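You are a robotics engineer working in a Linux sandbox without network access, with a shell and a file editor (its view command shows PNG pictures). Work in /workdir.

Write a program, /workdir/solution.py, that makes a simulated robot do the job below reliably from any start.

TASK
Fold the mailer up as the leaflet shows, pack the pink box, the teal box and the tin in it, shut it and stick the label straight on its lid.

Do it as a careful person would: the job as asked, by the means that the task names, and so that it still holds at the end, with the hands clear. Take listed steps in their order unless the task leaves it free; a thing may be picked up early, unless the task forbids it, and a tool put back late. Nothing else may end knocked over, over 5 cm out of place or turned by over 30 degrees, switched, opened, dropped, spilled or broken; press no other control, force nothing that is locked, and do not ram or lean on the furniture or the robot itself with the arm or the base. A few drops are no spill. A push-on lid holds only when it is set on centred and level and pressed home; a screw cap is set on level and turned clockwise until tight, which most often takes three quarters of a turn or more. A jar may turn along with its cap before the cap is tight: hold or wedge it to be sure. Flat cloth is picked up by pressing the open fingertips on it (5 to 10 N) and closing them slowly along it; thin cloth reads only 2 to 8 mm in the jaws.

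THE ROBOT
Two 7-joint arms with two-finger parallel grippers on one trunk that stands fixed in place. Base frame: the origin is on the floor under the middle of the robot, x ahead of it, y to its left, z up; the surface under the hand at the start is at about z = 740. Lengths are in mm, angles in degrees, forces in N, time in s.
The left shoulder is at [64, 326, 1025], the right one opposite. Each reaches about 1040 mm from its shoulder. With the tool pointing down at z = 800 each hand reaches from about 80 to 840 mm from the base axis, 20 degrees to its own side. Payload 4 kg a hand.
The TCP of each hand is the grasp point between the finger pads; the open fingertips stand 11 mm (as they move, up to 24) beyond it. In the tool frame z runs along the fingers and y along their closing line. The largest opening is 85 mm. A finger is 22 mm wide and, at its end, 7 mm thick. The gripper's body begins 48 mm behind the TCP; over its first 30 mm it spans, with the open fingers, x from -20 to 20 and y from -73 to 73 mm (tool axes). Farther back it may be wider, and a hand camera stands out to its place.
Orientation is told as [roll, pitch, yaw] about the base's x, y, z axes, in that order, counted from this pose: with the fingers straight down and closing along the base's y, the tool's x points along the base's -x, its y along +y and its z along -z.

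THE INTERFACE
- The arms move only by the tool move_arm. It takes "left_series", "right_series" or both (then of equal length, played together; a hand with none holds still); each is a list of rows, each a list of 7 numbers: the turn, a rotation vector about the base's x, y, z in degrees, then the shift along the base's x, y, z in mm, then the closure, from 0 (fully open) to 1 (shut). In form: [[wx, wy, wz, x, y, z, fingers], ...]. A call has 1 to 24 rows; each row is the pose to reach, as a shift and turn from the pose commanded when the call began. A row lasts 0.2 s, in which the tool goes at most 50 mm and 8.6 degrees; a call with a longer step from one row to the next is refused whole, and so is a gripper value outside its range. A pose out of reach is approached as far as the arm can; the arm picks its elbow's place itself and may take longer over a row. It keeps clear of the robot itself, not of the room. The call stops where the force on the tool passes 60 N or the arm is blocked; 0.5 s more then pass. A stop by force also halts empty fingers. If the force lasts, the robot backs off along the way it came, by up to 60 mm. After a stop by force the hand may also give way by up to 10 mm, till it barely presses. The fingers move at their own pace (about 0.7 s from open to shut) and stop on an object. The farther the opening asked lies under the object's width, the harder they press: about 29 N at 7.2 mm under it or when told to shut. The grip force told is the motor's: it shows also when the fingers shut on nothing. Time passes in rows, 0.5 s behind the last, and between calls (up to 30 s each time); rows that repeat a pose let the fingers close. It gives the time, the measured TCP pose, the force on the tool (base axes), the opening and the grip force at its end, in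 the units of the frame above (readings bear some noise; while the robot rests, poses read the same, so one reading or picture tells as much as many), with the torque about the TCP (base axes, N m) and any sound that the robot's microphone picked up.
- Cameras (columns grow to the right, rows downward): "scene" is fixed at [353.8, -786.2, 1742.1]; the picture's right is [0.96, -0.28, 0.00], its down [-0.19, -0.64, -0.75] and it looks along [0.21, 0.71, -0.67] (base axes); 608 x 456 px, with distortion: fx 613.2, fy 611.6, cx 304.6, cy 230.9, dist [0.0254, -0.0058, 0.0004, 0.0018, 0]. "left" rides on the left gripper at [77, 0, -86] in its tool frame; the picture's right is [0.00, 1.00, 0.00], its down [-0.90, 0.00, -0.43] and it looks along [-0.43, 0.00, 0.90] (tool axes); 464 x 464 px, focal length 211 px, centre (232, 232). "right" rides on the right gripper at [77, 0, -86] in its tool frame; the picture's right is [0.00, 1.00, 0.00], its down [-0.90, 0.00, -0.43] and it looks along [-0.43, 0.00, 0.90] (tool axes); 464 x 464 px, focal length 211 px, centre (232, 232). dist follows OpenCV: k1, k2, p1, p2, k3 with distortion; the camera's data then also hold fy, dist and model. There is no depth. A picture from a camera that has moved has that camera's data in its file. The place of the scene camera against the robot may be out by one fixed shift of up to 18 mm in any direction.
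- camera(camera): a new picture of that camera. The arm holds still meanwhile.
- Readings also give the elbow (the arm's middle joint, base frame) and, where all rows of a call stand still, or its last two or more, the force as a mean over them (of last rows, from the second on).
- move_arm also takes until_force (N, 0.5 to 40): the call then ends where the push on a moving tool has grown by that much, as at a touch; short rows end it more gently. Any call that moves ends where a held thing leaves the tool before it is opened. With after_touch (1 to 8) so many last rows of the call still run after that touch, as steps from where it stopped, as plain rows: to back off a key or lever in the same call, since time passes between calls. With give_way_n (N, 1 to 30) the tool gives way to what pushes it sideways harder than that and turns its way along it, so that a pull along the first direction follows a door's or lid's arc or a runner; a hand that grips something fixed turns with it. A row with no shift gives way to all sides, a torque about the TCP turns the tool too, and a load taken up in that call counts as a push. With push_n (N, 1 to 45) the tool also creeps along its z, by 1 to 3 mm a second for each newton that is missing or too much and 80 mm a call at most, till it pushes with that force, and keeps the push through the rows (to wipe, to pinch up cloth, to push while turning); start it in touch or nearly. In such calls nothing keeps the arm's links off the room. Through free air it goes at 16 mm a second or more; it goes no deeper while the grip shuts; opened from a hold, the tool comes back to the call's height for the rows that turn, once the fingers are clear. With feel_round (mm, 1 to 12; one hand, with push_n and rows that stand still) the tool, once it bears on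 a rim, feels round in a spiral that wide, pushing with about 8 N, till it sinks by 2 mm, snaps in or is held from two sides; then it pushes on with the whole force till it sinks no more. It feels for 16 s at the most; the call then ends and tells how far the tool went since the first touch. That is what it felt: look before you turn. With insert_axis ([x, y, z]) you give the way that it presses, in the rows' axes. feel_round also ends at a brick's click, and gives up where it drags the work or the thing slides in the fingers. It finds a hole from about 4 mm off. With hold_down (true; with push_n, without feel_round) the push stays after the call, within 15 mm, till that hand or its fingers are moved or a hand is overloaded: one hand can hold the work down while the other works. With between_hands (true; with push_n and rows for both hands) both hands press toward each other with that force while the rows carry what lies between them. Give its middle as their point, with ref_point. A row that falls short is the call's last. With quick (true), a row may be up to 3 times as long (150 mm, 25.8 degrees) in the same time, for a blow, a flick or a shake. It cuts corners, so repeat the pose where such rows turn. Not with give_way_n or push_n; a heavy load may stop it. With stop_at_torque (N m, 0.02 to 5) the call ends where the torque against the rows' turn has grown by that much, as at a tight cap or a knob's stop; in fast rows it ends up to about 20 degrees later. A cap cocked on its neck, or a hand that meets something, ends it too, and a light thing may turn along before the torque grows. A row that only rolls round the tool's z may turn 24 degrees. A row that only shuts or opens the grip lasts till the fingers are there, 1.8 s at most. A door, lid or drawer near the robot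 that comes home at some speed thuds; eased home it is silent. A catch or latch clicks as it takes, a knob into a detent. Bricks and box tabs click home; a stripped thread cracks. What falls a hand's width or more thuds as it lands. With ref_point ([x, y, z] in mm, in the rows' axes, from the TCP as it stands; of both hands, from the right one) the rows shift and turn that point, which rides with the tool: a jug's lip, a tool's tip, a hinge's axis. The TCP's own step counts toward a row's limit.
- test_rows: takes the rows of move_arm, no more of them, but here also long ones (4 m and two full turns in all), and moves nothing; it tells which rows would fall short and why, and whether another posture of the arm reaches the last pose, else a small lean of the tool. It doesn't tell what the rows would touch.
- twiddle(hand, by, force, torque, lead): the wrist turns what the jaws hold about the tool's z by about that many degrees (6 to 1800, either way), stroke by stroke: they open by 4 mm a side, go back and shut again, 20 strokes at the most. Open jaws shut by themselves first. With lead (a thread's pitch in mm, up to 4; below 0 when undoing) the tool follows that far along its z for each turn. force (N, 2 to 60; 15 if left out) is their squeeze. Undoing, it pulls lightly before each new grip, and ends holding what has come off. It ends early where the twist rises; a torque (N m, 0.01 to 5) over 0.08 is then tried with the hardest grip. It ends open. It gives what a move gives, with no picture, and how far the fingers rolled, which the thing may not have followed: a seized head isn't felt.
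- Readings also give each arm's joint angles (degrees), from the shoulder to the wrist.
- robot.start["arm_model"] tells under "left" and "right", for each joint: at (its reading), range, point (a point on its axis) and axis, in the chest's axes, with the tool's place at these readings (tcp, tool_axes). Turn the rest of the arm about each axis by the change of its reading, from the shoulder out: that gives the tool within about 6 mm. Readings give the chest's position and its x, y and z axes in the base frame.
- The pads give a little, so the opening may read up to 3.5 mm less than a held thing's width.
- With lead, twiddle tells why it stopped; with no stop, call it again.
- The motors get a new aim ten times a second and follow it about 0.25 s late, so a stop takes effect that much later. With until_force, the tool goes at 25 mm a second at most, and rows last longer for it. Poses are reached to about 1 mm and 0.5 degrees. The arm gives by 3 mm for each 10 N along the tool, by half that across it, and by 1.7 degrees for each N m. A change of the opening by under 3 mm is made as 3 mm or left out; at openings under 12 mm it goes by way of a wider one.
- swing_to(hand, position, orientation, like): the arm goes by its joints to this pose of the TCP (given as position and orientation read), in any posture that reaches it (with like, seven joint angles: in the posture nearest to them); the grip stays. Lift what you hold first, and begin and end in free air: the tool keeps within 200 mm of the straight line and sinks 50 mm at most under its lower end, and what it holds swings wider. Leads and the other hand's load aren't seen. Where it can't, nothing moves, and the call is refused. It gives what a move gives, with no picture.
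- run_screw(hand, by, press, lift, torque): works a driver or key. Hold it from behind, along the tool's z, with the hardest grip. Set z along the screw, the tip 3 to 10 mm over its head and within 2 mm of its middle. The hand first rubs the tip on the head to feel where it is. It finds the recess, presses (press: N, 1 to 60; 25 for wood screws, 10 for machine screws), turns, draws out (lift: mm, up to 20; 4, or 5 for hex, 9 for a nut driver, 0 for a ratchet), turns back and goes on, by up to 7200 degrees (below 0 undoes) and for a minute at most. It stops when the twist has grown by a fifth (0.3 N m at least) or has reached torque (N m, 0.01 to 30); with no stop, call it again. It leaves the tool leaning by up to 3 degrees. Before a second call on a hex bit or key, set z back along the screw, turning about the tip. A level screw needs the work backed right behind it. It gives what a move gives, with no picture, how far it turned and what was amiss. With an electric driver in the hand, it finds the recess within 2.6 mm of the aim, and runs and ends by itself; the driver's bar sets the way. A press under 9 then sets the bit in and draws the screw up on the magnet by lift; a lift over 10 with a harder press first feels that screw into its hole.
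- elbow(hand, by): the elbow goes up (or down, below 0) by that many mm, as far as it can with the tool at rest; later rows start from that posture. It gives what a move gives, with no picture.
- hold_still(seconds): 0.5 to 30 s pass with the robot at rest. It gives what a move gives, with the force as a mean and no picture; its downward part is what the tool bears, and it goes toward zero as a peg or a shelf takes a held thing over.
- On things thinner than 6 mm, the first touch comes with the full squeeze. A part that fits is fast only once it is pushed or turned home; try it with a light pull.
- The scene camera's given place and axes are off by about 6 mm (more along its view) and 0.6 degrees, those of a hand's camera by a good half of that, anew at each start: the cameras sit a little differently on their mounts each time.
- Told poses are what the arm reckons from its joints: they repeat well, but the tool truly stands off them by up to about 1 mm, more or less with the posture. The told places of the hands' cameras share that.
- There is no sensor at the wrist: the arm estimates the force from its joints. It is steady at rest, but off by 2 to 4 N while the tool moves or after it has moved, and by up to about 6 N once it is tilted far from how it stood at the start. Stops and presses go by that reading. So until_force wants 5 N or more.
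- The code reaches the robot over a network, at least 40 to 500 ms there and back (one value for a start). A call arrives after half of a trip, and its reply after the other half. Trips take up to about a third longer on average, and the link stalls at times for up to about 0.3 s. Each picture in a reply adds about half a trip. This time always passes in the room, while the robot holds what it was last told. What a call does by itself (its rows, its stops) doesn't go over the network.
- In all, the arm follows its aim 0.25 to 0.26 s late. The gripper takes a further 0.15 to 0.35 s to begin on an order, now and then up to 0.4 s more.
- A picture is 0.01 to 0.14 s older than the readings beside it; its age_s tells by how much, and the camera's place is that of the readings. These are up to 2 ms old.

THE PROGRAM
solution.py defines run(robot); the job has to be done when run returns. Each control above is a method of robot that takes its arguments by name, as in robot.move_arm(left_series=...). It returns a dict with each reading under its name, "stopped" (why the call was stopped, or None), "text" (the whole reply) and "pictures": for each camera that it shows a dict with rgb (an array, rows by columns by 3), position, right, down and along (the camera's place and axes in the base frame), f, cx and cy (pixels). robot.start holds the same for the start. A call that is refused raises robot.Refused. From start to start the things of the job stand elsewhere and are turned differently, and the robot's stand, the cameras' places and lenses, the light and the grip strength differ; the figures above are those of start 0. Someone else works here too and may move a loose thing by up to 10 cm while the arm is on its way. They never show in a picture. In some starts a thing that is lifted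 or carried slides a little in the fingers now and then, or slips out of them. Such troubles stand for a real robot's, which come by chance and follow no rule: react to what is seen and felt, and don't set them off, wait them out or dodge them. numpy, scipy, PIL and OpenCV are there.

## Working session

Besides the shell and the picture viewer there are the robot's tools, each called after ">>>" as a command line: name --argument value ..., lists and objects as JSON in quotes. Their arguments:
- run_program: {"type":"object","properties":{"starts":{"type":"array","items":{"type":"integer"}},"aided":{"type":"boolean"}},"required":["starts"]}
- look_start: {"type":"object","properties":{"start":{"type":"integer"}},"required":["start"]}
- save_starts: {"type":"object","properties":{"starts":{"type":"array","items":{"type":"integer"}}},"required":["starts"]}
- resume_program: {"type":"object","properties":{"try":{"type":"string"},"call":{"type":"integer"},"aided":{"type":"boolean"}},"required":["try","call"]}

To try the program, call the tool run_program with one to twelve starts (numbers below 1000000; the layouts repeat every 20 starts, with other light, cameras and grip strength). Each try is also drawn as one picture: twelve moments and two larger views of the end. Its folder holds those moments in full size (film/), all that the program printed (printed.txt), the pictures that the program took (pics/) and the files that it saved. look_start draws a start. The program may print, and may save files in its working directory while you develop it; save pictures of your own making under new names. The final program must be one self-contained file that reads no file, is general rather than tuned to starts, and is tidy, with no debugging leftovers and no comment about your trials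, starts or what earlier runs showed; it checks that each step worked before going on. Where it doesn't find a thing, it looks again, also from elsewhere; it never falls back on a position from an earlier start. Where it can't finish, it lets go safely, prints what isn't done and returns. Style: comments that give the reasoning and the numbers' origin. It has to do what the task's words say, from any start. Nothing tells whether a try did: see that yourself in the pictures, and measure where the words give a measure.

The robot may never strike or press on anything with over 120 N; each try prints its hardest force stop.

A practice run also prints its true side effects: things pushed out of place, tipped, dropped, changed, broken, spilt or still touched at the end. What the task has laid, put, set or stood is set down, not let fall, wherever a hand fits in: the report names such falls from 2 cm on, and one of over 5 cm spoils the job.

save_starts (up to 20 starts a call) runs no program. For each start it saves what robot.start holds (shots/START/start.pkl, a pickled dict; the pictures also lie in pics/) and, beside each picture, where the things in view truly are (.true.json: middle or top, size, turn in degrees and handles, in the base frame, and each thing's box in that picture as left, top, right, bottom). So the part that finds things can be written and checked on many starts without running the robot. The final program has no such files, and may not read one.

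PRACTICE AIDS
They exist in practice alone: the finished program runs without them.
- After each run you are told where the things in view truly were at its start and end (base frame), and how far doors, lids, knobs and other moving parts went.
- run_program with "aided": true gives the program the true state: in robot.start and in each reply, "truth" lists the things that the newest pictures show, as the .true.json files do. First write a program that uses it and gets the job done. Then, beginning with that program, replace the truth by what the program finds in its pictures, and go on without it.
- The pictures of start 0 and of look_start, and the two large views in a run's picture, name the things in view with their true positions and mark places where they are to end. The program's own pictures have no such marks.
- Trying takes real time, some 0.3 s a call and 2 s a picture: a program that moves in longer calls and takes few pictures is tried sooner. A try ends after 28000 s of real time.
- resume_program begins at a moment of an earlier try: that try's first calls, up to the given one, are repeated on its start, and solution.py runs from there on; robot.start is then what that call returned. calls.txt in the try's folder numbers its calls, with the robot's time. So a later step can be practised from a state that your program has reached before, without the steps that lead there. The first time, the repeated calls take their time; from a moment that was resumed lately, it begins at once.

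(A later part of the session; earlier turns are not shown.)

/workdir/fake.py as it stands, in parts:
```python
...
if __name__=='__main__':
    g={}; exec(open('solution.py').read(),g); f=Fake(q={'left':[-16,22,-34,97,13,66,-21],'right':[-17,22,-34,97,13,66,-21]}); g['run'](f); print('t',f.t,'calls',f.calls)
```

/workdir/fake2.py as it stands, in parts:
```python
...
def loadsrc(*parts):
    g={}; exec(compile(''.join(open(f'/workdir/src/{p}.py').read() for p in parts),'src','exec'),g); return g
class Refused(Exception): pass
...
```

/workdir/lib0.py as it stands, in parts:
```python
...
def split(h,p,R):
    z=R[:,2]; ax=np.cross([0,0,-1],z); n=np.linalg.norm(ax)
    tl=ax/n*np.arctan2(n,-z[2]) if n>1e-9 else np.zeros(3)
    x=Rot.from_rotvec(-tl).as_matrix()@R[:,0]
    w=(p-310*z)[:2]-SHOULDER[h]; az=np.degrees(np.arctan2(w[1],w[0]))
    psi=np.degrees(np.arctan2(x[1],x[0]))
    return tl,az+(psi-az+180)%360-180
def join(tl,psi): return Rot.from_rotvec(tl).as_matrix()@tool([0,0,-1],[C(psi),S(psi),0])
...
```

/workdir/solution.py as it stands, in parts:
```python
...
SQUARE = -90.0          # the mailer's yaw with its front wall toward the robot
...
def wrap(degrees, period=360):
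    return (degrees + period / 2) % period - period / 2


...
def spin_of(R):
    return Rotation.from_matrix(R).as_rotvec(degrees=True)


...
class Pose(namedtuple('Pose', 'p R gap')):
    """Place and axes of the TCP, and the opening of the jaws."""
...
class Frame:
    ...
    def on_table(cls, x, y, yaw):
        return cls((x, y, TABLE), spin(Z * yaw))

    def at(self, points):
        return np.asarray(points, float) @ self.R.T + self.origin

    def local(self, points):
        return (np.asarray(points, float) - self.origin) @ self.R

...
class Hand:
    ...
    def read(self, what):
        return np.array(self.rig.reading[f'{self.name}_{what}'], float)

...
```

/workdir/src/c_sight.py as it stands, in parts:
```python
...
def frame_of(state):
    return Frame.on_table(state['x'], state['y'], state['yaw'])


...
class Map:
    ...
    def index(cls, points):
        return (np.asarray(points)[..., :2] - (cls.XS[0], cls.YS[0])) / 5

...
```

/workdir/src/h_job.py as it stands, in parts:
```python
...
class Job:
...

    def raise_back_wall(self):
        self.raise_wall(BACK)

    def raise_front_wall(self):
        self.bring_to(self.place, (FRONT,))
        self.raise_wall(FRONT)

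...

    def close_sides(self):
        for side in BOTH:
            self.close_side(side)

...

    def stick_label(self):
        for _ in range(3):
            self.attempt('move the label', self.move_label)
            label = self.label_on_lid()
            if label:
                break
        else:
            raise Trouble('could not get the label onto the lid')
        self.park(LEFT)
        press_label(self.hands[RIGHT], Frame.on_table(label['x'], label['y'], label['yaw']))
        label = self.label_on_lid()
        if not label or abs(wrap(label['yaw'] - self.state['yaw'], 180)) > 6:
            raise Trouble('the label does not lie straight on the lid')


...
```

View /workdir/v/m1.png

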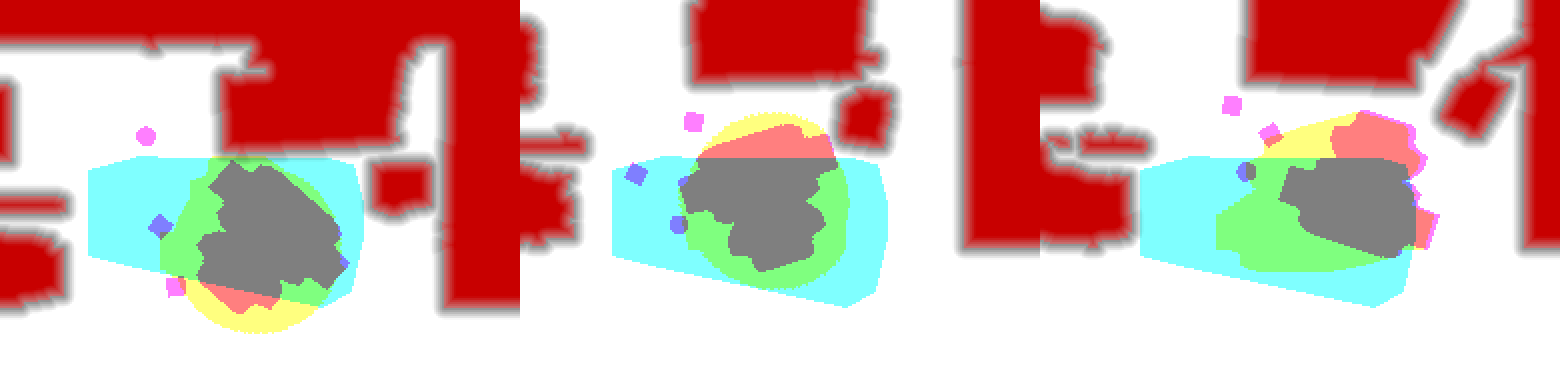

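```bash
cd /workdir; cat > src/z_dev.py <<'E'
# ---- development only
import pickle, traceback, os, time
SHOTS, TRUTH, LOG = [], {}, open('log.txt', 'w')
NAMES = {'front wall': 'front', 'back wall': 'back', 'lid': 'lid', 'tuck flap': 'tuck'}
for _sn, _s in (('left', -1), ('right', 1)):
    NAMES.update({f'{_sn} front ear': ('ear', _s, -1), f'{_sn} back ear': ('ear', _s, 1), f'{_sn} lid wing': ('wing', _s),
                  f'{_sn} outer wall': ('outer', _s), f'{_sn} wall top': ('top', _s), f'{_sn} inner wall': ('inner', _s)})
def log(*a): print(*a, file=LOG, flush=True)
_print = print
def print(*a, **k):
    _print(*a, **k)
    if not k: log('!!', *a)

class Spy:
    def __init__(self, robot):
        self.r, self.start, self.Refused, self.tag, self.n, self.t = robot, robot.start, robot.Refused, 'start', 0, 0
        self.note(robot.start)
        for c in ('left', 'right'):
            if c in robot.start.get('pictures', {}): SHOTS.append(dict(tag='start', cam=c, pic=robot.start['pictures'][c], truth=dict(TRUTH), n=0))
    def note(self, rep):
        for t in rep.get('truth') or []: TRUTH[t['name']] = {**t, 'n': self.n}
        self.t = rep.get('t', self.t)
    def __getattr__(self, name):
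        f = getattr(self.r, name)
        def call(**kw):
            try: rep = f(**kw)
            except self.Refused as e:
                log('   refused', name, e); raise
            self.n += 1; self.note(rep)
            if name == 'camera': SHOTS.append(dict(tag=self.tag, cam=kw['camera'], pic=rep['pictures'][kw['camera']], truth=dict(TRUTH), n=self.n))
            if name == 'swing_to': log(f'   swing {kw["hand"]} #{self.n}')
            if rep.get('stopped') or 'out of reach' in rep.get('text', ''): log(f'   stop #{self.n}', rep.get('stopped'), [l for l in rep['text'].split('\n') if 'reach' in l][:1])
            if rep.get('heard'): log(f'   heard #{self.n}', rep['heard'])
            return rep
        return call

def instrument(job, spy):
    def short(n): return ''.join(w[0] for w in n.split())
    def terr(state, name, per=360):
        t = TRUTH.get(name)
        if not t: return f"{state['x']:.0f},{state['y']:.0f},{state['yaw']:.0f}"
        return f"{t['centre'][0]:.0f},{t['centre'][1]:.0f},{t['yaw']:.0f} err {state['x']-t['centre'][0]:.1f},{state['y']-t['centre'][1]:.1f},{wrap(state['yaw']-t['yaw'], per):.1f}" + (f" tilt {t['tilt']}" if t.get('tilt') else '')
    def wrapm(name, before=None, after=None):
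        f = getattr(job, name)
        def g(*a, **k):
            if before: before(*a, **k)
            r = f(*a, **k)
            if after: after(r, *a, **k)
            return r
        setattr(job, name, g)
    def after_look(r, *a, **k):
        s = job.state; js = ''
        for n, key in NAMES.items():
            t = TRUTH.get('mailer ' + n, {}); tv = t.get('now'); old = '?' if t.get('n', 0) < spy.n - 2 else ''
            if key in dict(k.get('expect', a[1] if len(a) > 1 else ())) or (tv is not None and abs(tv - s[key]) > 8 and not old):
                js += f" {short(n)}={s[key]:.0f}" + (f"({tv:.0f}{old})" if tv is not None else '')
        SHOTS[-1]['state'] = dict(s)
        log(f'  look #{spy.n} t={spy.t:.0f} q={QUAL[-1]:.2f}', terr(s, 'mailer'), js)
    def before_attempt(what, *a, **k):
        spy.tag = what; log(what, f'#{spy.n}')
    wrapm('look', after=after_look); wrapm('attempt', before=before_attempt)
    wrapm('find_item', after=lambda r, n, v: log(f'  {n} #{spy.n}', terr(r, n, 90)))
    wrapm('find_label', after=lambda r, v: log(f'  label #{spy.n}', terr(r, 'label')))
    wrapm('label_on_lid', after=lambda r: log('  on lid', r and terr(r, 'label'), r and (job.box.local(frame_of(r).origin).round(1), round(r['yaw'] - job.state['yaw'], 1))))
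    wrapm('survey', after=lambda r: log('  survey', terr(job.state, 'mailer'), job.table.edge, [h.mount.round(1) for h in job.hands.values()]))
    wrapm('bring_to', before=lambda goal, w: log('  goal', goal.origin[:2]))
    def keep(name):
        def before(*a):
            log(f'== {name} {a} #{spy.n} t={spy.t:.0f}')
            d = {k: v for k, v in vars(job).items() if k in ('state', 'items', 'label')}
            d.update(table=job.table and vars(job.table), places=[p and p.origin for p in (job.first_place, job.place)],
                     mounts=[h.mount for h in job.hands.values()], start={k: spy.start[k] for k in ('arm_model', 'chest position', 'chest axes')},
                     aims=[tuple(h.aim) for h in job.hands.values()])
            pickle.dump(d, open(f'at_{spy.n}.pkl', 'wb'))
        wrapm(name, before=before)
    for name in ('lay_out', 'raise_back_wall', 'raise_front_wall', 'close_side', 'pack', 'shut', 'stick_label'): keep(name)

QUAL = [0]
_fit = fit
def fit(*a, **k):
    r = _fit(*a, **k); QUAL.append(r[1]); return r
_check = check_grip
def check_grip(hand, low, high, what):
    log(f'   grip {what} {hand.gap:.1f}'); _check(hand, low, high, what)
_lih = label_in_hand
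def label_in_hand(view, place):
    r = _lih(view, place); log('   in hand', place.local(r.origin).round(1), spin_of(place.R.T @ r.R)[2].round(1), round(QUAL[-1], 2)); return r
_ce = choose_ear
def choose_ear(*a):
    r = _ce(*a); log('  ear', r[0].name, r[1][1:], r[2], 'of', len(a[-1])); return r
_cl = choose_label_grip
def choose_label_grip(*a):
    r = _cl(*a); log('  label grip', r[0].name, r[1]); return r

_Job, _run = Job, run
def run(robot):
    global Job
    spy = Spy(robot)
    def Job(robot):
        saved = pickle.loads(RESUME) if RESUME else None
        if saved: spy.start = {**spy.start, **saved['start']}
        job = _Job(robot); instrument(job, spy)
        if saved:
            job.state, job.items, job.label = saved['state'], saved['items'], saved['label']
            job.table = Map.__new__(Map); vars(job.table).update(saved['table'])
            job.first_place, job.place = [p if p is None else Frame.on_table(p[0], p[1], SQUARE) for p in saved['places']]
            for h, m, a in zip(job.hands.values(), saved['mounts'], saved['aims']): h.mount, h.aim = m, Pose(*a)
            for name in SKIP: setattr(job, name, lambda: None)
        return job
    try: _run(spy)
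    except Exception:
        log(traceback.format_exc()); _print(traceback.format_exc()[-600:])
    log('end', spy.n, spy.t)
    pickle.dump(SHOTS, open('shots.pkl', 'wb'))
E
cat > mk.py <<'E'
"""mk.py final | dev [at.pkl first_step] [extra.py]"""
import sys
P=['a_base','b_robot','c_sight','d_fold','e_move','f_items','g_label','h_job']
s=''.join(open(f'/workdir/src/{p}.py').read().rstrip('\n')+'\n\n\n' for p in P).rstrip('\n')+'\n'
if sys.argv[1]=='dev':
    s+='\n\n'+open('/workdir/src/z_dev.py').read()
    a=sys.argv[2:]
    if a and a[0].endswith('.pkl'):
        order=['survey','lay_out','raise_back_wall','raise_front_wall','close_sides','pack','shut','stick_label']
        s+=f"RESUME={open(a[0],'rb').read()!r}\nSKIP={order[:order.index(a[1])]!r}\n"; a=a[2:]
    else: s+='RESUME=None\n'
    for x in a: s+=open(x).read()
compile(s,'solution','exec'); open('/workdir/solution.py','w').write(s)
E
python3 mk.py dev; python3 -m pyflakes solution.py 2>&1 | head
```

```text
python3.13: No module named pyflakes
```

>>> run_program --starts '[18,6,1]' --aided true

```text
start 18: the program ran to its end; ended at 187 s after 83 calls; force stops 0; side effects: none; picture: runs/053_start18/film.png
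truly, at the start (base frame, mm): mailer middle [630.0, -2.0, 741.0], turned -86.0 degrees; pink box middle [584.0, 373.0, 752.0], turned -131.0 degrees; mailer inside top [634.0, -2.0, 743.0], turned -86.0 degrees; teal box middle [775.0, 326.0, 752.0], turned -16.0 degrees; tin middle [676.0, 306.0, 750.0], turned -158.0 degrees; label middle [673.0, -331.0, 816.0], turned -74.0 degrees; mailer right front ear middle [565.0, -118.0, 741.0], turned to -0.0 degrees (shut 90.0, open 0.0); mailer left inner wall middle [618.0, 170.0, 741.0], turned to 0.0 degrees (shut 90.0, open 0.0); mailer left front ear middle [550.0, 103.0, 741.0], turned to -0.0 degrees (shut 90.0, open 0.0); mailer left wall top middle [620.0, 143.0, 741.0], turned to 0.0 degrees (shut 90.0, open 0.0); mailer front wall middle [556.0, -7.0, 741.0], turned to 0.0 degrees (shut 90.0, open 0.0); mailer left outer wall middle [622.0, 115.0, 741.0], turned to -0.0 degrees (shut 90.0, open 0.0); mailer right outer wall middle [638.0, -120.0, 741.0], turned to -0.0 degrees (shut 90.0, open 0.0); mailer right wall top middle [640.0, -148.0, 741.0], turned to 0.0 degrees (shut 90.0, open 0.0); mailer right inner wall middle [642.0, -175.0, 741.0], turned to 0.0 degrees (shut 90.0, open 0.0); mailer left back ear middle [695.0, 114.0, 741.0], turned to 0.0 degrees (shut 90.0, open 0.0)
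truly, at the end (base frame, mm): mailer middle [533.0, 23.0, 742.0], turned -90.0 degrees; pink box middle [584.0, 373.0, 752.0], turned -131.0 degrees; mailer inside top [537.0, 23.0, 743.0], turned -90.0 degrees; teal box middle [775.0, 326.0, 752.0], turned -16.0 degrees; tin middle [679.0, 365.0, 750.0], turned -158.0 degrees; label middle [673.0, -331.0, 816.0], turned -74.0 degrees; mailer left inner wall middle [533.0, 196.0, 742.0], turned to -0.0 degrees (shut 90.0, open 0.0); mailer left wall top middle [533.0, 169.0, 742.0], turned to -0.0 degrees (shut 90.0, open 0.0); mailer right inner wall middle [534.0, -150.0, 742.0], turned to 0.0 degrees (shut 90.0, open 0.0); label feeder middle [724.0, -316.0, 777.0], turned -74.0 degrees; mailer left front ear middle [461.0, 134.0, 742.0], turned to 0.0 degrees (shut 90.0, open 0.0); mailer left outer wall middle [533.0, 141.0, 742.0], turned to 0.0 degrees (shut 90.0, open 0.0); mailer right wall top middle [534.0, -123.0, 742.0], turned to 0.0 degrees (shut 90.0, open 0.0); mailer left back ear middle [606.0, 128.0, 756.0], turned to 44.3 degrees (shut 90.0, open 0.0); mailer right front ear middle [461.0, -88.0, 742.0], turned to 0.0 degrees (shut 90.0, open 0.0); mailer right outer wall middle [534.0, -95.0, 742.0], turned to 0.0 degrees (shut 90.0, open 0.0)
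truly, parts that move: mailer right front ear turns from 90 (shut) to 0 (open) degrees: -0 at the start, -0 to -0 on the way, 0 at the end; mailer left inner wall turns from 90 (shut) to 0 (open) degrees: 0 at the start, 0 to 0 on the way, -0 at the end; mailer left front ear turns from 90 (shut) to 0 (open) degrees: -0 at the start, -0 to -0 on the way, 0 at the end; mailer left wall top turns from 90 (shut) to 0 (open) degrees: 0 at the start, 0 to 0 on the way, -0 at the end; mailer front wall turns from 90 (shut) to 0 (open) degrees: 0 at the start, 0 to 0.1 on the way, 0.1 at the end; mailer left outer wall turns from 90 (shut) to 0 (open) degrees: -0 at the start, -0 to -0 on the way, 0 at the end; mailer right outer wall turns from 90 (shut) to 0 (open) degrees: -0 at the start, -0 to -0 on the way, 0 at the end; mailer right wall top turns from 90 (shut) to 0 (open) degrees: 0 at the start, 0 to 0 on the way, 0 at the end
While trying to bend the back wall up: the left arm cannot reach
While trying to bend the back wall up: the left arm cannot reach
While trying to bend the back wall up: the left arm cannot reach
Stopped: could not bend the back wall up. Not done: raise the back wall, raise the front wall, close the sides, pack the things, shut the lid, stick the label on.

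start 6: the program ran to its end; ended at 169 s after 61 calls; force stops 0; side effects: none; picture: runs/053_start6/film.png
truly, at the start (base frame, mm): mailer middle [663.0, 52.0, 741.0], turned 107.0 degrees; pink box middle [662.0, 356.0, 752.0], turned -25.0 degrees; mailer inside top [659.0, 51.0, 743.0], turned 107.0 degrees; teal box middle [792.0, 213.0, 752.0], turned 173.0 degrees; tin middle [535.0, 251.0, 750.0], turned 46.0 degrees; label middle [730.0, -201.0, 816.0], turned -99.0 degrees; mailer left lid wing middle [551.0, -86.0, 741.0], turned to 0.0 degrees (shut 90.0, open 0.0); mailer tuck flap middle [457.0, -11.0, 741.0], turned to -0.0 degrees (shut 90.0, open 0.0); mailer lid middle [523.0, 9.0, 741.0], turned to -0.0 degrees (shut 90.0, open 0.0); mailer left back ear middle [626.0, -75.0, 741.0], turned to 0.0 degrees (shut 90.0, open 0.0); mailer right inner wall middle [612.0, 217.0, 741.0], turned to 0.0 degrees (shut 90.0, open 0.0); mailer back wall middle [592.0, 30.0, 741.0], turned to -0.0 degrees (shut 90.0, open 0.0); mailer right back ear middle [561.0, 137.0, 741.0], turned to 0.0 degrees (shut 90.0, open 0.0); mailer right wall top middle [620.0, 192.0, 741.0], turned to 0.0 degrees (shut 90.0, open 0.0); mailer right lid wing middle [493.0, 104.0, 741.0], turned to 0.0 degrees (shut 90.0, open 0.0); mailer right outer wall middle [628.0, 165.0, 741.0], turned to -0.0 degrees (shut 90.0, open 0.0)
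truly, at the end (base frame, mm): mailer middle [629.0, 71.0, 742.0], turned 141.0 degrees; pink box middle [662.0, 356.0, 752.0], turned -25.0 degrees; mailer inside top [626.0, 68.0, 743.0], turned 141.0 degrees; teal box middle [785.0, 274.0, 752.0], turned 174.0 degrees; tin middle [533.0, 365.0, 750.0], turned 46.0 degrees; label middle [730.0, -201.0, 816.0], turned -99.0 degrees; mailer right inner wall middle [494.0, 179.0, 742.0], turned to 0.0 degrees (shut 90.0, open 0.0); mailer right front ear middle [587.0, 197.0, 742.0], turned to 0.0 degrees (shut 90.0, open 0.0); mailer right wall top middle [515.0, 162.0, 742.0], turned to 0.0 degrees (shut 90.0, open 0.0); clear hood middle [583.0, 585.0, 768.0], turned -90.0 degrees; mailer right outer wall middle [536.0, 145.0, 742.0], turned to 0.0 degrees (shut 90.0, open 0.0); mailer tuck flap middle [494.0, -97.0, 742.0], turned to -0.0 degrees (shut 90.0, open 0.0); mailer right back ear middle [497.0, 84.0, 742.0], turned to 0.0 degrees (shut 90.0, open 0.0); rose gold name plate middle [733.0, 512.0, 760.0], turned -90.0 degrees; mailer left lid wing middle [614.0, -106.0, 742.0], turned to 0.1 degrees (shut 90.0, open 0.0); mailer front wall middle [675.0, 129.0, 742.0], turned to 0.1 degrees (shut 90.0, open 0.0)
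truly, parts that move: mailer left lid wing turns from 90 (shut) to 0 (open) degrees: 0 at the start, 0 to 0.1 on the way, 0.1 at the end; mailer tuck flap turns from 90 (shut) to 0 (open) degrees: -0 at the start, -0 to -0 on the way, -0 at the end; mailer lid turns from 90 (shut) to 0 (open) degrees: -0 at the start, -0 to 0.1 on the way, 0.1 at the end; mailer left back ear turns from 90 (shut) to 0 (open) degrees: 0 at the start, 0 to 79.6 on the way, 44.1 at the end; mailer right inner wall turns from 90 (shut) to 0 (open) degrees: 0 at the start, 0 to 0 on the way, 0 at the end; mailer back wall turns from 90 (shut) to 0 (open) degrees: -0 at the start, -0 to -0 on the way, -0 at the end; mailer right back ear turns from 90 (shut) to 0 (open) degrees: 0 at the start, 0 to 0 on the way, 0 at the end; mailer right wall top turns from 90 (shut) to 0 (open) degrees: 0 at the start, 0 to 0 on the way, 0 at the end
Stopped: a pose was out of reach. Not done: lay the blank out, raise the back wall, raise the front wall, close the sides, pack the things, shut the lid, stick the label on.

start 1: the program ran to its end; ended at 189 s after 67 calls; force stops 0; side effects: none; picture: runs/053_start1/film.png
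truly, at the start (base frame, mm): mailer middle [535.0, -51.0, 741.0], turned 49.0 degrees; pink box middle [531.0, 247.0, 752.0], turned -129.0 degrees; mailer inside top [532.0, -48.0, 743.0], turned 49.0 degrees; teal box middle [380.0, 207.0, 752.0], turned 8.0 degrees; tin middle [755.0, 283.0, 750.0], turned -36.0 degrees; label middle [570.0, -342.0, 816.0], turned -90.0 degrees; mailer right lid wing middle [489.0, 121.0, 741.0], turned to 0.0 degrees (shut 90.0, open 0.0); mailer left wall top middle [439.0, -161.0, 741.0], turned to 0.0 degrees (shut 90.0, open 0.0); mailer left inner wall middle [421.0, -181.0, 741.0], turned to 0.0 degrees (shut 90.0, open 0.0); mailer left outer wall middle [457.0, -140.0, 741.0], turned to -0.0 degrees (shut 90.0, open 0.0); mailer left back ear middle [407.0, -87.0, 741.0], turned to 0.0 degrees (shut 90.0, open 0.0); mailer left front ear middle [516.0, -182.0, 741.0], turned to -0.0 degrees (shut 90.0, open 0.0); mailer right back ear middle [553.0, 81.0, 741.0], turned to 0.0 degrees (shut 90.0, open 0.0); mailer tuck flap middle [373.0, 91.0, 741.0], turned to -0.0 degrees (shut 90.0, open 0.0); mailer lid middle [424.0, 46.0, 741.0], turned to -0.0 degrees (shut 90.0, open 0.0); mailer left lid wing middle [358.0, -29.0, 741.0], turned to 0.0 degrees (shut 90.0, open 0.0)
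truly, at the end (base frame, mm): mailer middle [471.0, 31.0, 742.0], turned -90.0 degrees; pink box middle [530.0, 375.0, 752.0], turned -130.0 degrees; mailer inside top [475.0, 31.0, 743.0], turned -90.0 degrees; teal box middle [431.0, 375.0, 752.0], turned 7.0 degrees; tin middle [755.0, 283.0, 750.0], turned -36.0 degrees; label middle [570.0, -342.0, 816.0], turned -90.0 degrees; mailer left back ear middle [545.0, 135.0, 757.0], turned to 45.3 degrees (shut 90.0, open 0.0); mailer left outer wall middle [472.0, 149.0, 742.0], turned to 0.0 degrees (shut 90.0, open 0.0); mailer left wall top middle [472.0, 177.0, 742.0], turned to -0.0 degrees (shut 90.0, open 0.0); mailer left lid wing middle [619.0, 129.0, 742.0], turned to 0.1 degrees (shut 90.0, open 0.0); mailer left inner wall middle [473.0, 204.0, 742.0], turned to -0.0 degrees (shut 90.0, open 0.0); mailer back wall middle [545.0, 30.0, 742.0], turned to -0.0 degrees (shut 90.0, open 0.0); mailer lid middle [618.0, 30.0, 742.0], turned to 0.1 degrees (shut 90.0, open 0.0); mailer left front ear middle [400.0, 143.0, 742.0], turned to 0.0 degrees (shut 90.0, open 0.0); mailer front wall middle [397.0, 32.0, 742.0], turned to 0.1 degrees (shut 90.0, open 0.0); mailer tuck flap middle [686.0, 29.0, 742.0], turned to -0.0 degrees (shut 90.0, open 0.0)
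truly, parts that move: mailer right lid wing turns from 90 (shut) to 0 (open) degrees: 0 at the start, 0 to 0 on the way, 0 at the end; mailer left wall top turns from 90 (shut) to 0 (open) degrees: 0 at the start, 0 to 0 on the way, -0 at the end; mailer left inner wall turns from 90 (shut) to 0 (open) degrees: 0 at the start, 0 to 0 on the way, -0 at the end; mailer left outer wall turns from 90 (shut) to 0 (open) degrees: -0 at the start, -0 to 0.1 on the way, 0 at the end; mailer left back ear turns from 90 (shut) to 0 (open) degrees: 0 at the start, 0 to 79.4 on the way, 45.3 at the end; mailer left front ear turns from 90 (shut) to 0 (open) degrees: -0 at the start, -0 to -0 on the way, 0 at the end; mailer right back ear turns from 90 (shut) to 0 (open) degrees: 0 at the start, 0 to 0 on the way, 0 at the end; mailer tuck flap turns from 90 (shut) to 0 (open) degrees: -0 at the start, -0 to -0 on the way, -0 at the end
Stopped: a pose was out of reach. Not done: lay the blank out, raise the back wall, raise the front wall, close the sides, pack the things, shut the lid, stick the label on.
```

```bash
cd /workdir/runs; for d in 053*; do echo "##### $d"; cat $d/log.txt | cut -c1-200; done
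```

```text
##### 053_start1
   swing left #2
   swing right #3
   swing left #14
   swing right #16
  label #19 570,-342,-90 err 2.1,1.1,0.2
  pink box #19 531,247,-129 err -0.4,-1.3,-0.2
  teal box #19 380,207,8 err 0.1,-0.5,-0.1
  tin #19 755,283,-36 err 0.8,-0.4,35.9
  survey 535,-51,49 err 0.4,0.0,-0.0 303.0 [array([ 1.6,  1.1,  2.2,  0.2, -0.2,  0.2]), array([ 2.5, -1. , -3.1, -0.3,  0.1,  0.5])]
== lay_out () #19 t=54
move the pink box aside #20
   swing left #24
   swing right #26
  pink box #29 531,247,-129 err -0.8,-1.1,-1.2
   grip the pink box 41.6
   grip the pink box 41.6
  pink box #36 530,375,-130 err 0.3,-1.0,1.0
move the teal box aside #37
   swing left #39
  teal box #41 380,207,8 err -1.0,-1.0,-0.8
   grip the teal box 41.6
   grip the teal box 41.6
  teal box #48 431,375,7 err -1.4,-1.6,-0.3
  goal [470.  40.]
  ear right (-1, 1, 1) 34 of 34
drag the mailer #49
   grip the ear 3.2
   stop #60 None ['right hand out of reach, approached as far as the arm can: row 2 (row 2: joint 4 at its end (1 is at the shoulder); short by 30.0 mm and 0.0 degrees)']
!! Stopped: a pose was out of reach. Not done: lay the blank out, raise the back wall, raise the front wall, close the sides, pack the things, shut the lid, stick the label on.
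   stop #65 None ['right hand out of reach, approached as far as the arm can: row 1 (row 1: joint 4 at its end (1 is at the shoulder); short by 12.0 mm and 0.0 degrees)']
   stop #66 None ['right hand out of reach, approached as far as the arm can: row 1 (row 1: joint 4 at its end (1 is at the shoulder); short by 14.0 mm and 0.0 degrees)']
   stop #67 None ['right hand out of reach, approached as far as the arm can: row 1 (row 1: joint 4 at its end (1 is at the shoulder); short by 20.0 mm and 0.0 degrees)']
end 67 189.3
##### 053_start18
   swing left #2
   swing right #3
   swing left #14
   swing right #16
  label #19 673,-331,-74 err 0.6,1.2,0.5
  pink box #19 584,373,-131 err -1.7,1.7,0.2
  teal box #19 775,326,-16 err 0.5,1.2,-0.3
  tin #19 676,306,-158 err -0.3,1.9,-5.1
  survey 630,-2,-86 err -0.7,-0.1,0.1 498.0 [array([-0.1, -2.5, -1.1, -0. ,  0.1, -0.2]), array([ 2.4, -1.4,  8.2,  0.4,  0.2,  0.1])]
== lay_out () #19 t=61
move the tin aside #20
  tin #22 676,306,-158 err 1.3,1.5,-1.0
   grip the tin 43.6
   grip the tin 43.6
  tin #29 679,365,-158 err 0.4,1.6,-3.7
  goal [533.  30.]
  ear left (-1, 1, 1) 7 of 7
drag the mailer #30
   grip the ear 3.2
  look #43 t=123 q=0.75 535,23,-90 err -1.3,0.7,0.3  lbe=44(44)
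== raise_back_wall () #43 t=123
bend the back wall up #43
!! While trying to bend the back wall up: the left arm cannot reach
  look #54 t=141 q=0.75 535,23,-90 err -0.8,1.2,0.3  bw=-0(0?) lbe=45(44)
bend the back wall up #54
!! While trying to bend the back wall up: the left arm cannot reach
  look #65 t=158 q=0.72 535,23,-90 err -0.8,1.2,0.3  bw=-0(0?) lbe=45(44)
bend the back wall up #65
!! While trying to bend the back wall up: the left arm cannot reach
  look #76 t=175 q=0.76 533,23,-90 err -0.3,1.6,0.1  bw=-0(0?) lbe=45(44)
!! Stopped: could not bend the back wall up. Not done: raise the back wall, raise the front wall, close the sides, pack the things, shut the lid, stick the label on.
end 83 186.7
##### 053_start6
   swing left #2
   swing right #3
   swing left #14
   swing right #16
  label #19 730,-201,-99 err 0.9,2.6,0.1
  pink box #19 662,356,-25 err -0.9,-0.5,-0.0
  teal box #19 792,213,173 err -0.0,0.7,1.0
  tin #19 535,251,46 err 0.6,-1.3,-25.2
  survey 663,52,107 err 0.3,0.5,0.3 453.0 [array([-0. , -2.1,  2.1, -0.1,  0. ,  0.1]), array([-1.4, -3.4,  5.3,  0. ,  0.1,  0.2])]
== lay_out () #19 t=58
move the teal box aside #20
   swing left #22
  teal box #24 792,213,173 err -0.4,0.1,1.3
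   grip the teal box 41.6
   grip the teal box 41.6
  teal box #31 785,274,174 err 0.2,-0.0,0.9
move the tin aside #32
  tin #34 535,251,46 err 1.1,-0.9,44.3
   grip the tin 44.0
   grip the tin 44.0
  tin #41 533,365,46 err 1.1,0.2,-25.2
  goal [518.  30.]
  ear right (-1, 1, 1) 7 of 33
drag the mailer #42
   swing right #46
   grip the ear 3.2
   stop #54 None ['right hand out of reach, approached as far as the arm can: row 3 (row 3: joint 4 at its end (1 is at the shoulder); short by 28.0 mm and 0.0 degrees)']
!! Stopped: a pose was out of reach. Not done: lay the blank out, raise the back wall, raise the front wall, close the sides, pack the things, shut the lid, stick the label on.
   stop #59 None ['right hand out of reach, approached as far as the arm can: row 1 (row 1: joint 4 at its end (1 is at the shoulder); short by 9.0 mm and 0.0 degrees)']
   stop #60 None ['right hand out of reach, approached as far as the arm can: row 1 (row 1: joint 4 at its end (1 is at the shoulder); short by 8.0 mm and 0.0 degrees)']
end 61 168.9
```

```bash
cd /workdir && wc -l src/*.py && cat src/a_base.py src/b_robot.py
```

```text
  194 src/a_base.py
  216 src/b_robot.py
  310 src/c_sight.py
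  317 src/d_fold.py
  108 src/e_move.py
   58 src/f_items.py
  102 src/g_label.py
  356 src/h_job.py
  114 src/z_dev.py
   42 src/z_tools.py
 1817 total
"""Fold a roll-end mailer, pack it, shut it and label it, with two arms.

The hand cameras fit a jointed model of the mailer to its outline against the table.
Every step starts from such a fit, and the next fit tells whether it worked or has to
be done again. Lengths are in mm, angles in degrees, forces in N.

The mailer's own frame has its origin under the middle of the floor panel, x along
the box's length, y toward the lid and z up. The work is done with y pointing away
from the robot, so that each hand has one end of the box to itself.
"""
from collections import namedtuple
from contextlib import suppress
from itertools import chain, product

import cv2
import numpy as np
from scipy.ndimage import map_coordinates
from scipy.spatial.transform import Rotation

TABLE = 740.0
LEFT, RIGHT = -1, 1     # sign of the mailer's x on that side
FRONT, BACK = -1, 1     # sign of the mailer's y at that wall
SQUARE = -90.0          # the mailer's yaw with its front wall toward the robot
X, Y, Z = np.eye(3)


class Trouble(Exception):
    """A step could not be carried through."""


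# ------------------------------------------------------------------------ geometry

def vec(*values):
    return np.array(values, float)


def unit(v):
    return np.asarray(v, float) / np.linalg.norm(v)


def sin(degrees):
    return np.sin(np.radians(degrees))


def cos(degrees):
    return np.cos(np.radians(degrees))


def wrap(degrees, period=360):
    return (degrees + period / 2) % period - period / 2


def spin(rotvec):
    """Rotation matrix of a rotation vector in degrees."""
    return cv2.Rodrigues(np.radians(np.asarray(rotvec, float)))[0]


def spin_of(R):
    return Rotation.from_matrix(R).as_rotvec(degrees=True)


def tool(z, x):
    """Tool axes: fingers along z, camera as nearly toward x as that allows."""
    z = unit(z)
    x = unit(x - np.dot(x, z) * z)
    return np.c_[x, np.cross(z, x), z]


def leaning(side, out, front, camera=-Y):
    """A tool that points down, its top leaning out to one side and to the front."""
    return spin(X * front) @ tool((-side * sin(out), 0, -cos(out)), camera)


def pinching(along, across, slant, camera=1):
    """Jaws flat on a flap that runs `along`, coming at its edge `slant` toward `across`."""
    return tool(-along * cos(slant) - across * sin(slant),
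                camera * (along * sin(slant) - across * cos(slant)))


def tip_reach(gap):
    """How far the fingertips stand beyond the TCP: they swing on links 57 mm long."""
    return np.sqrt(57.15 ** 2 - (gap / 2 - 5.5) ** 2) - 32.7


class Pose(namedtuple('Pose', 'p R gap')):
    """Place and axes of the TCP, and the opening of the jaws."""

    def opened(self, gap):
        return self._replace(gap=gap)

    def backed(self, distance):
        return self._replace(p=self.p - self.R[:, 2] * distance)

    def raised(self, distance):
        return self._replace(p=self.p + Z * distance)

    def above(self, height):
        return self.raised(max(0, TABLE + height - self.p[2]))


class Frame:
    def __init__(self, origin, R):
        self.origin, self.R = np.asarray(origin, float), R

    @classmethod
    def on_table(cls, x, y, yaw):
        return cls((x, y, TABLE), spin(Z * yaw))

    def at(self, points):
        return np.asarray(points, float) @ self.R.T + self.origin

    def local(self, points):
        return (np.asarray(points, float) - self.origin) @ self.R

    def shifted(self, *offset):
        return Frame(self.at(offset), self.R)

    def hinged(self, pivot, rotvec):
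        """This frame turned about a line through `pivot`, both given in its own axes."""
        R = spin(rotvec)
        return Frame(self.at(pivot - R @ pivot), self.R @ R)

    def tip(self, point, R, gap=0, spot=(0, 0, 0)):
        """The pose that puts the middle of the fingertips, or a `spot` off it, at `point`."""
        R = self.R @ R
        return Pose(self.at(point) - R @ (Z * tip_reach(gap) + spot), R, gap)

    def pad(self, point, R, gap, toward, ahead=0):
        """The same for the end of one pad: that of the finger on the side `toward`."""
        return self.tip(point, R, gap, (0, np.sign(R[:, 1] @ toward) * gap / 2, ahead))


def sweep(pose_at, *keys, step=6):
    """Poses from the first key (left out) through the others, at most `step` apart."""
    keys = [np.atleast_1d(key).astype(float) for key in keys]
    poses = []
    for a, b in zip(keys, keys[1:]):
        n = max(1, int(np.ceil(np.abs(b - a).max() / step)))
        poses += [pose_at(*(a + (b - a) * k / n)) for k in range(1, n + 1)]
    return poses


def rows_through(start, poses, step=48, turn=8.4):
    """Cut the way into rows within the interface's limits (50 mm, 8.6 or, rolling, 24 degrees)."""
    rows = []
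    for goal in poses:
        shift, rotvec = goal.p - start.p, spin_of(goal.R @ start.R.T)
        rolls = np.linalg.norm(shift) + np.linalg.norm(np.cross(rotvec, start.R[:, 2])) < 1e-3
        n = max(np.linalg.norm(shift) / step, np.linalg.norm(rotvec) / (23 if rolls else turn))
        n = max(1, int(np.ceil(n - 1e-6)))
        rows += [Pose(start.p + shift * k / n, spin(rotvec * k / n) @ start.R, goal.gap)
                 for k in range(1, n + 1)]
        start = goal
    return rows


def lean_and_heading(R):
    """Split tool axes into a lean from the vertical (a rotation vector) and the camera's heading."""
    axis = np.cross(-Z, R[:, 2])
    size = np.linalg.norm(axis)
    lean = axis / max(size, 1e-9) * np.degrees(np.arctan2(size, -R[2, 2]))
    camera = spin(-lean) @ R[:, 0]
    return lean, np.degrees(np.arctan2(camera[1], camera[0]))


def upright(heading):
    return tool(-Z, vec(cos(heading), sin(heading), 0))


def crossing(start, goal, long_way=False):
    """From one pose to another in free air. Large turns are made first, on the spot."""
    (lean0, heading0), (lean1, heading1) = lean_and_heading(start.R), lean_and_heading(goal.R)
    change = wrap(heading1 - heading0)
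    if long_way:
        change -= 360 * np.sign(change)
    poses = []
    if abs(change) > 60:
        poses = [Pose(start.p, spin(lean0) @ upright(heading0 + change * k / 4), goal.gap)
                 for k in range(1, 5)]
        heading0, change = heading0 + change, 0
    n = max(1, int(np.ceil((abs(change) + np.linalg.norm(lean1 - lean0)) / 25)))
    return poses + [Pose(start.p + (goal.p - start.p) * k / n,
                         spin(lean0 + (lean1 - lean0) * k / n) @ upright(heading0 + change * k / n),
                         goal.gap) for k in range(1, n + 1)]


def hop(start, goal, height, back=0, long_way=False):
    """Rise to `height`, cross over, and come down; the last `back` mm run along the fingers."""
    rise, near = start.above(height), goal.backed(back)
    poses = [rise] + crossing(rise, near.above(height), long_way) + [near, goal]
    return [b for a, b in zip([start] + poses, poses)
            if b.gap != a.gap or not (np.allclose(a.p, b.p) and np.allclose(a.R, b.R))] or [goal]


# ----------------------------------------------------------------------- the robot

CLEAR = 235         # a TCP this high passes over the upright lid, which ends at 188
ROOM = 14           # degrees that every joint should keep from its stops
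HOME = vec(-25, 14, -42, 90, 10, 80, -17)   # elbow up and out, every joint far from its stops
TOOL_DOWN = np.diag([-1.0, 1.0, -1.0])


class Arm:
    """The arm's kinematics, to tell beforehand whether a step would run a joint into its stop."""

    def __init__(self, start, name):
        model = start['arm_model'][name]
        chest, axes = np.array(start['chest position']), np.array(start['chest axes'])
        self.rest = np.array(model['at'])
        self.low, self.high = np.array(model['range'], float).T
        self.low[3] += 10   # a nearly straight elbow has no strength and follows poorly
        self.points = np.array(model['point']) @ axes + chest
        self.axes = np.array([unit(a) for a in np.array(model['axis']) @ axes])
        self.tcp = np.array(model['tcp']) @ axes + chest
        self.R = Rotation.from_matrix((np.array(model['tool_axes']) @ axes).T).as_matrix()

    def forward(self, joints):
        R, t = np.eye(3), np.zeros(3)
        points, axes = np.zeros((7, 3)), np.zeros((7, 3))
        for i, change in enumerate(joints - self.rest):
            points[i], axes[i] = R @ self.points[i] + t, R @ self.axes[i]
            R = R @ spin(self.axes[i] * change)
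            t = points[i] - R @ self.points[i]
        return R @ self.tcp + t, R @ self.R, points, axes

    def solve(self, joints, pose, rounds=10):
        """The nearest joint angles that give the pose (damped least squares), or None."""
        for _ in range(rounds):
            p, R, points, axes = self.forward(joints)
            error = np.r_[(pose.p - p) / 300, cv2.Rodrigues(pose.R @ R.T)[0].ravel()]
            if np.abs(error).max() < 2e-3:
                return joints
            J = np.vstack([np.cross(axes, p - points).T / 300, axes.T])
            change = J.T @ np.linalg.solve(J @ J.T + 1e-3 * np.eye(6), error)
            joints = joints + np.degrees(change * min(1, 0.4 / np.abs(change).max()))
        return None

    def room(self, joints, start, poses):
        """The least distance of any joint from a stop on the way; the controller moves alike."""
        least = 90.0
        for pose in rows_through(start, poses, 70, 17):
            joints = self.solve(joints, pose)
            if joints is None:
                return -90.0
            least = min(least, (joints - self.low).min(), (self.high - joints).min())
            if least < -10:
                break
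        return least

    def postures(self, pose):
        """Joint angles for the pose: elbow more or less out to its own side, wrist either way."""
        found = []
        for out in (15, 45, 75):
            for wrist in ((0, 70, -90), (0, 70, 90), (120, -70, 0), (-120, -70, 0)):
                joints = self.solve(np.r_[-0.5 * out, 25 + 0.6 * out, -out, 95, wrist], pose, 40)
                if joints is not None:
                    joints = wrap(joints)
                    inside = min((joints - self.low).min(), (self.high - joints).min()) > 8
                    if inside and not any(np.abs(joints - q).max() < 12 for q in found):
                        found.append(joints)
        return found


class Hand:
    def __init__(self, rig, name, side):
        self.rig, self.name, self.side = rig, name, side
        self.arm = Arm(rig.robot.start, name)
        self.aim = self.pose        # the pose last commanded; rows count from it
        self.mount = np.zeros(6)    # shift and turn of the camera off its told place

    def read(self, what):
        return np.array(self.rig.reading[f'{self.name}_{what}'], float)

    @property
    def gap(self):
        return float(self.read('finger_gap'))

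    @property
    def pose(self):
        R = Rotation.from_euler('xyz', self.read('orientation'), degrees=True).as_matrix()
        return Pose(self.read('position'), R @ TOOL_DOWN, min(85.0, self.gap))

    def go(self, *poses, step=48, turn=8.4, **options):
        return self.rig.play({self: rows_through(self.aim, poses, step, turn)}, **options)

    def room(self, poses):
        return self.arm.room(self.read('joint angles'), self.aim, poses)

    def plans(self, poses, height=CLEAR, back=0):
        """(room, way to the first pose) for turning the short and the long way round."""
        for long_way in (False, True):
            way = hop(self.aim, poses[0], height, back, long_way)
            yield self.room(way + poses[1:]), way

    def way_to(self, poses, height=CLEAR, back=0):
        """A way to the first pose from which the others can be followed; may change posture."""
        for changed in (False, True):
            best = (-np.inf, None)
            for room, way in self.plans(poses, height, back):
                if room >= ROOM:
                    return way
                best = max(best, (room, way), key=lambda plan: plan[0])
            if changed or not self.change_posture(poses, height, back, best[0] + 4):
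                break
        if best[0] < 1:
            raise Trouble(f'the {self.name} arm cannot reach')
        return best[1]

    def best_room(self, poses, height=CLEAR):
        """The room that `reach` could get for these poses, in this posture or another."""
        if any(np.linalg.norm(pose.p - 310 * pose.R[:, 2] - self.arm.points[1]) > 735 for pose in poses):
            return -90.0    # the wrist is farther from the shoulder than the arm is long
        room = max(room for room, _ in self.plans(poses, height))
        return room if room >= ROOM else max([room] + [r for r, _ in self.better_postures(poses, height)])

    def reach(self, poses, height=CLEAR, back=0):
        self.go(*self.way_to(poses, height, back))

    def station(self, R):
        """Where the arm changes posture: its wrist before the shoulder, the TCP above everything."""
        wrist = self.arm.points[1] + vec(380, 0, 0)
        wrist[1] = -self.side * 280
        p = wrist + 310 * R[:, 2]
        return Pose(vec(p[0], p[1], TABLE + 330), R, self.aim.gap)

    def better_postures(self, poses, height=CLEAR, back=0):
        """(room, joint angles) at the station, the best first; a short swing counts for a little."""
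        station, now = self.station(poses[0].R), self.read('joint angles')
        way = hop(station, poses[0], height, back) + poses[1:]
        rated = [(self.arm.room(q, station, way), q) for q in self.arm.postures(station)]
        return sorted(rated, key=lambda r: np.abs(r[1] - now).max() / 30 - min(r[0], 30))

    def change_posture(self, poses, height, back, needed):
        choices = [q for room, q in self.better_postures(poses, height, back) if room > max(needed, 1)]
        if choices:
            self.go(self.aim.above(300))
        return any(self.swing(self.station(poses[0].R), joints) for joints in choices)

    def swing(self, pose, joints):
        angles = Rotation.from_matrix(pose.R @ TOOL_DOWN).as_euler('xyz', degrees=True)
        try:
            self.rig.reading = self.rig.robot.swing_to(
                hand=self.name, position=pose.p.tolist(), orientation=angles.tolist(),
                like=joints.tolist())
        except self.rig.robot.Refused:
            return False
        self.aim = self.pose.opened(self.aim.gap)
        return True

    def parking(self):
        """The way out to the hand's own side, clear of the other arm's work."""
        heading = lean_and_heading(self.aim.R)[1]
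        return hop(self.aim, Pose(vec(470, -self.side * 360, TABLE + 300), upright(heading), 60), CLEAR)

    def withdraw(self):
        """Let go of whatever the jaws are on, and back out along the fingers."""
        loose = self.pose.opened(min(85, self.gap + 16))
        for poses in ([loose] * 5, [loose.backed(50)], [loose.backed(50).above(CLEAR)]):
            with suppress(Trouble):
                self.go(*poses, step=20)

    def picture(self):
        return View(self.rig.robot.camera(camera=self.name)['pictures'][self.name], self)


class Rig:
    def __init__(self, robot):
        self.robot, self.reading = robot, robot.start
        self.hands = {LEFT: Hand(self, 'left', LEFT), RIGHT: Hand(self, 'right', RIGHT)}
        self.clicks = 0

    def together(self, poses_of, step=48, turn=8.4):
        """Move both hands at once; `poses_of` gives the poses for a side."""
        return self.play({hand: rows_through(hand.aim, poses_of(side), step, turn)
                          for side, hand in self.hands.items()})

    def pause(self, seconds):
        self.reading = self.robot.hold_still(seconds=seconds)

    def play(self, rows, carrying=False, **options):
        """Send the rows, 24 to a call. Returns whether `until_force` ended them at a touch."""
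        length = max(map(len, rows.values()))
        rows = {hand: r + r[-1:] * (length - len(r)) for hand, r in rows.items()}
        while any(rows.values()):
            series = {f'{hand.name}_series':
                      [[*spin_of(row.R @ hand.aim.R.T).tolist(), *(row.p - hand.aim.p).tolist(),
                        float(1 - row.gap / 85)] for row in r[:24]] for hand, r in rows.items()}
            try:
                self.reading = self.robot.move_arm(**series, **options)
            except self.robot.Refused as refusal:
                raise Trouble(f'a move was refused: {refusal}')
            stopped, short = self.reading['stopped'], 'out of reach' in self.reading['text']
            self.clicks += 'click' in str(self.reading.get('heard'))
            if not (stopped or short):
                for hand, r in rows.items():
                    hand.aim, rows[hand] = r[:24][-1], r[24:]
                continue
            row = int(stopped.split('row ')[1].split()[0]) if 'row ' in (stopped or '') else 1
            for hand, r in rows.items():
                hand.aim = hand.pose.opened(r[min(row, len(r)) - 1].gap)
            if stopped and 'left the tool' in stopped and not carrying:
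                # Card that slides out between two fingers counts as let go; that is no fault.
                rows = {hand: rows_through(hand.aim, r[row - 1:]) for hand, r in rows.items()}
                return self.play(rows, **options)
            if stopped and 'until_force' in options and 'left the tool' not in stopped:
                return True
            raise Trouble(stopped or 'a pose was out of reach')
        return False
```

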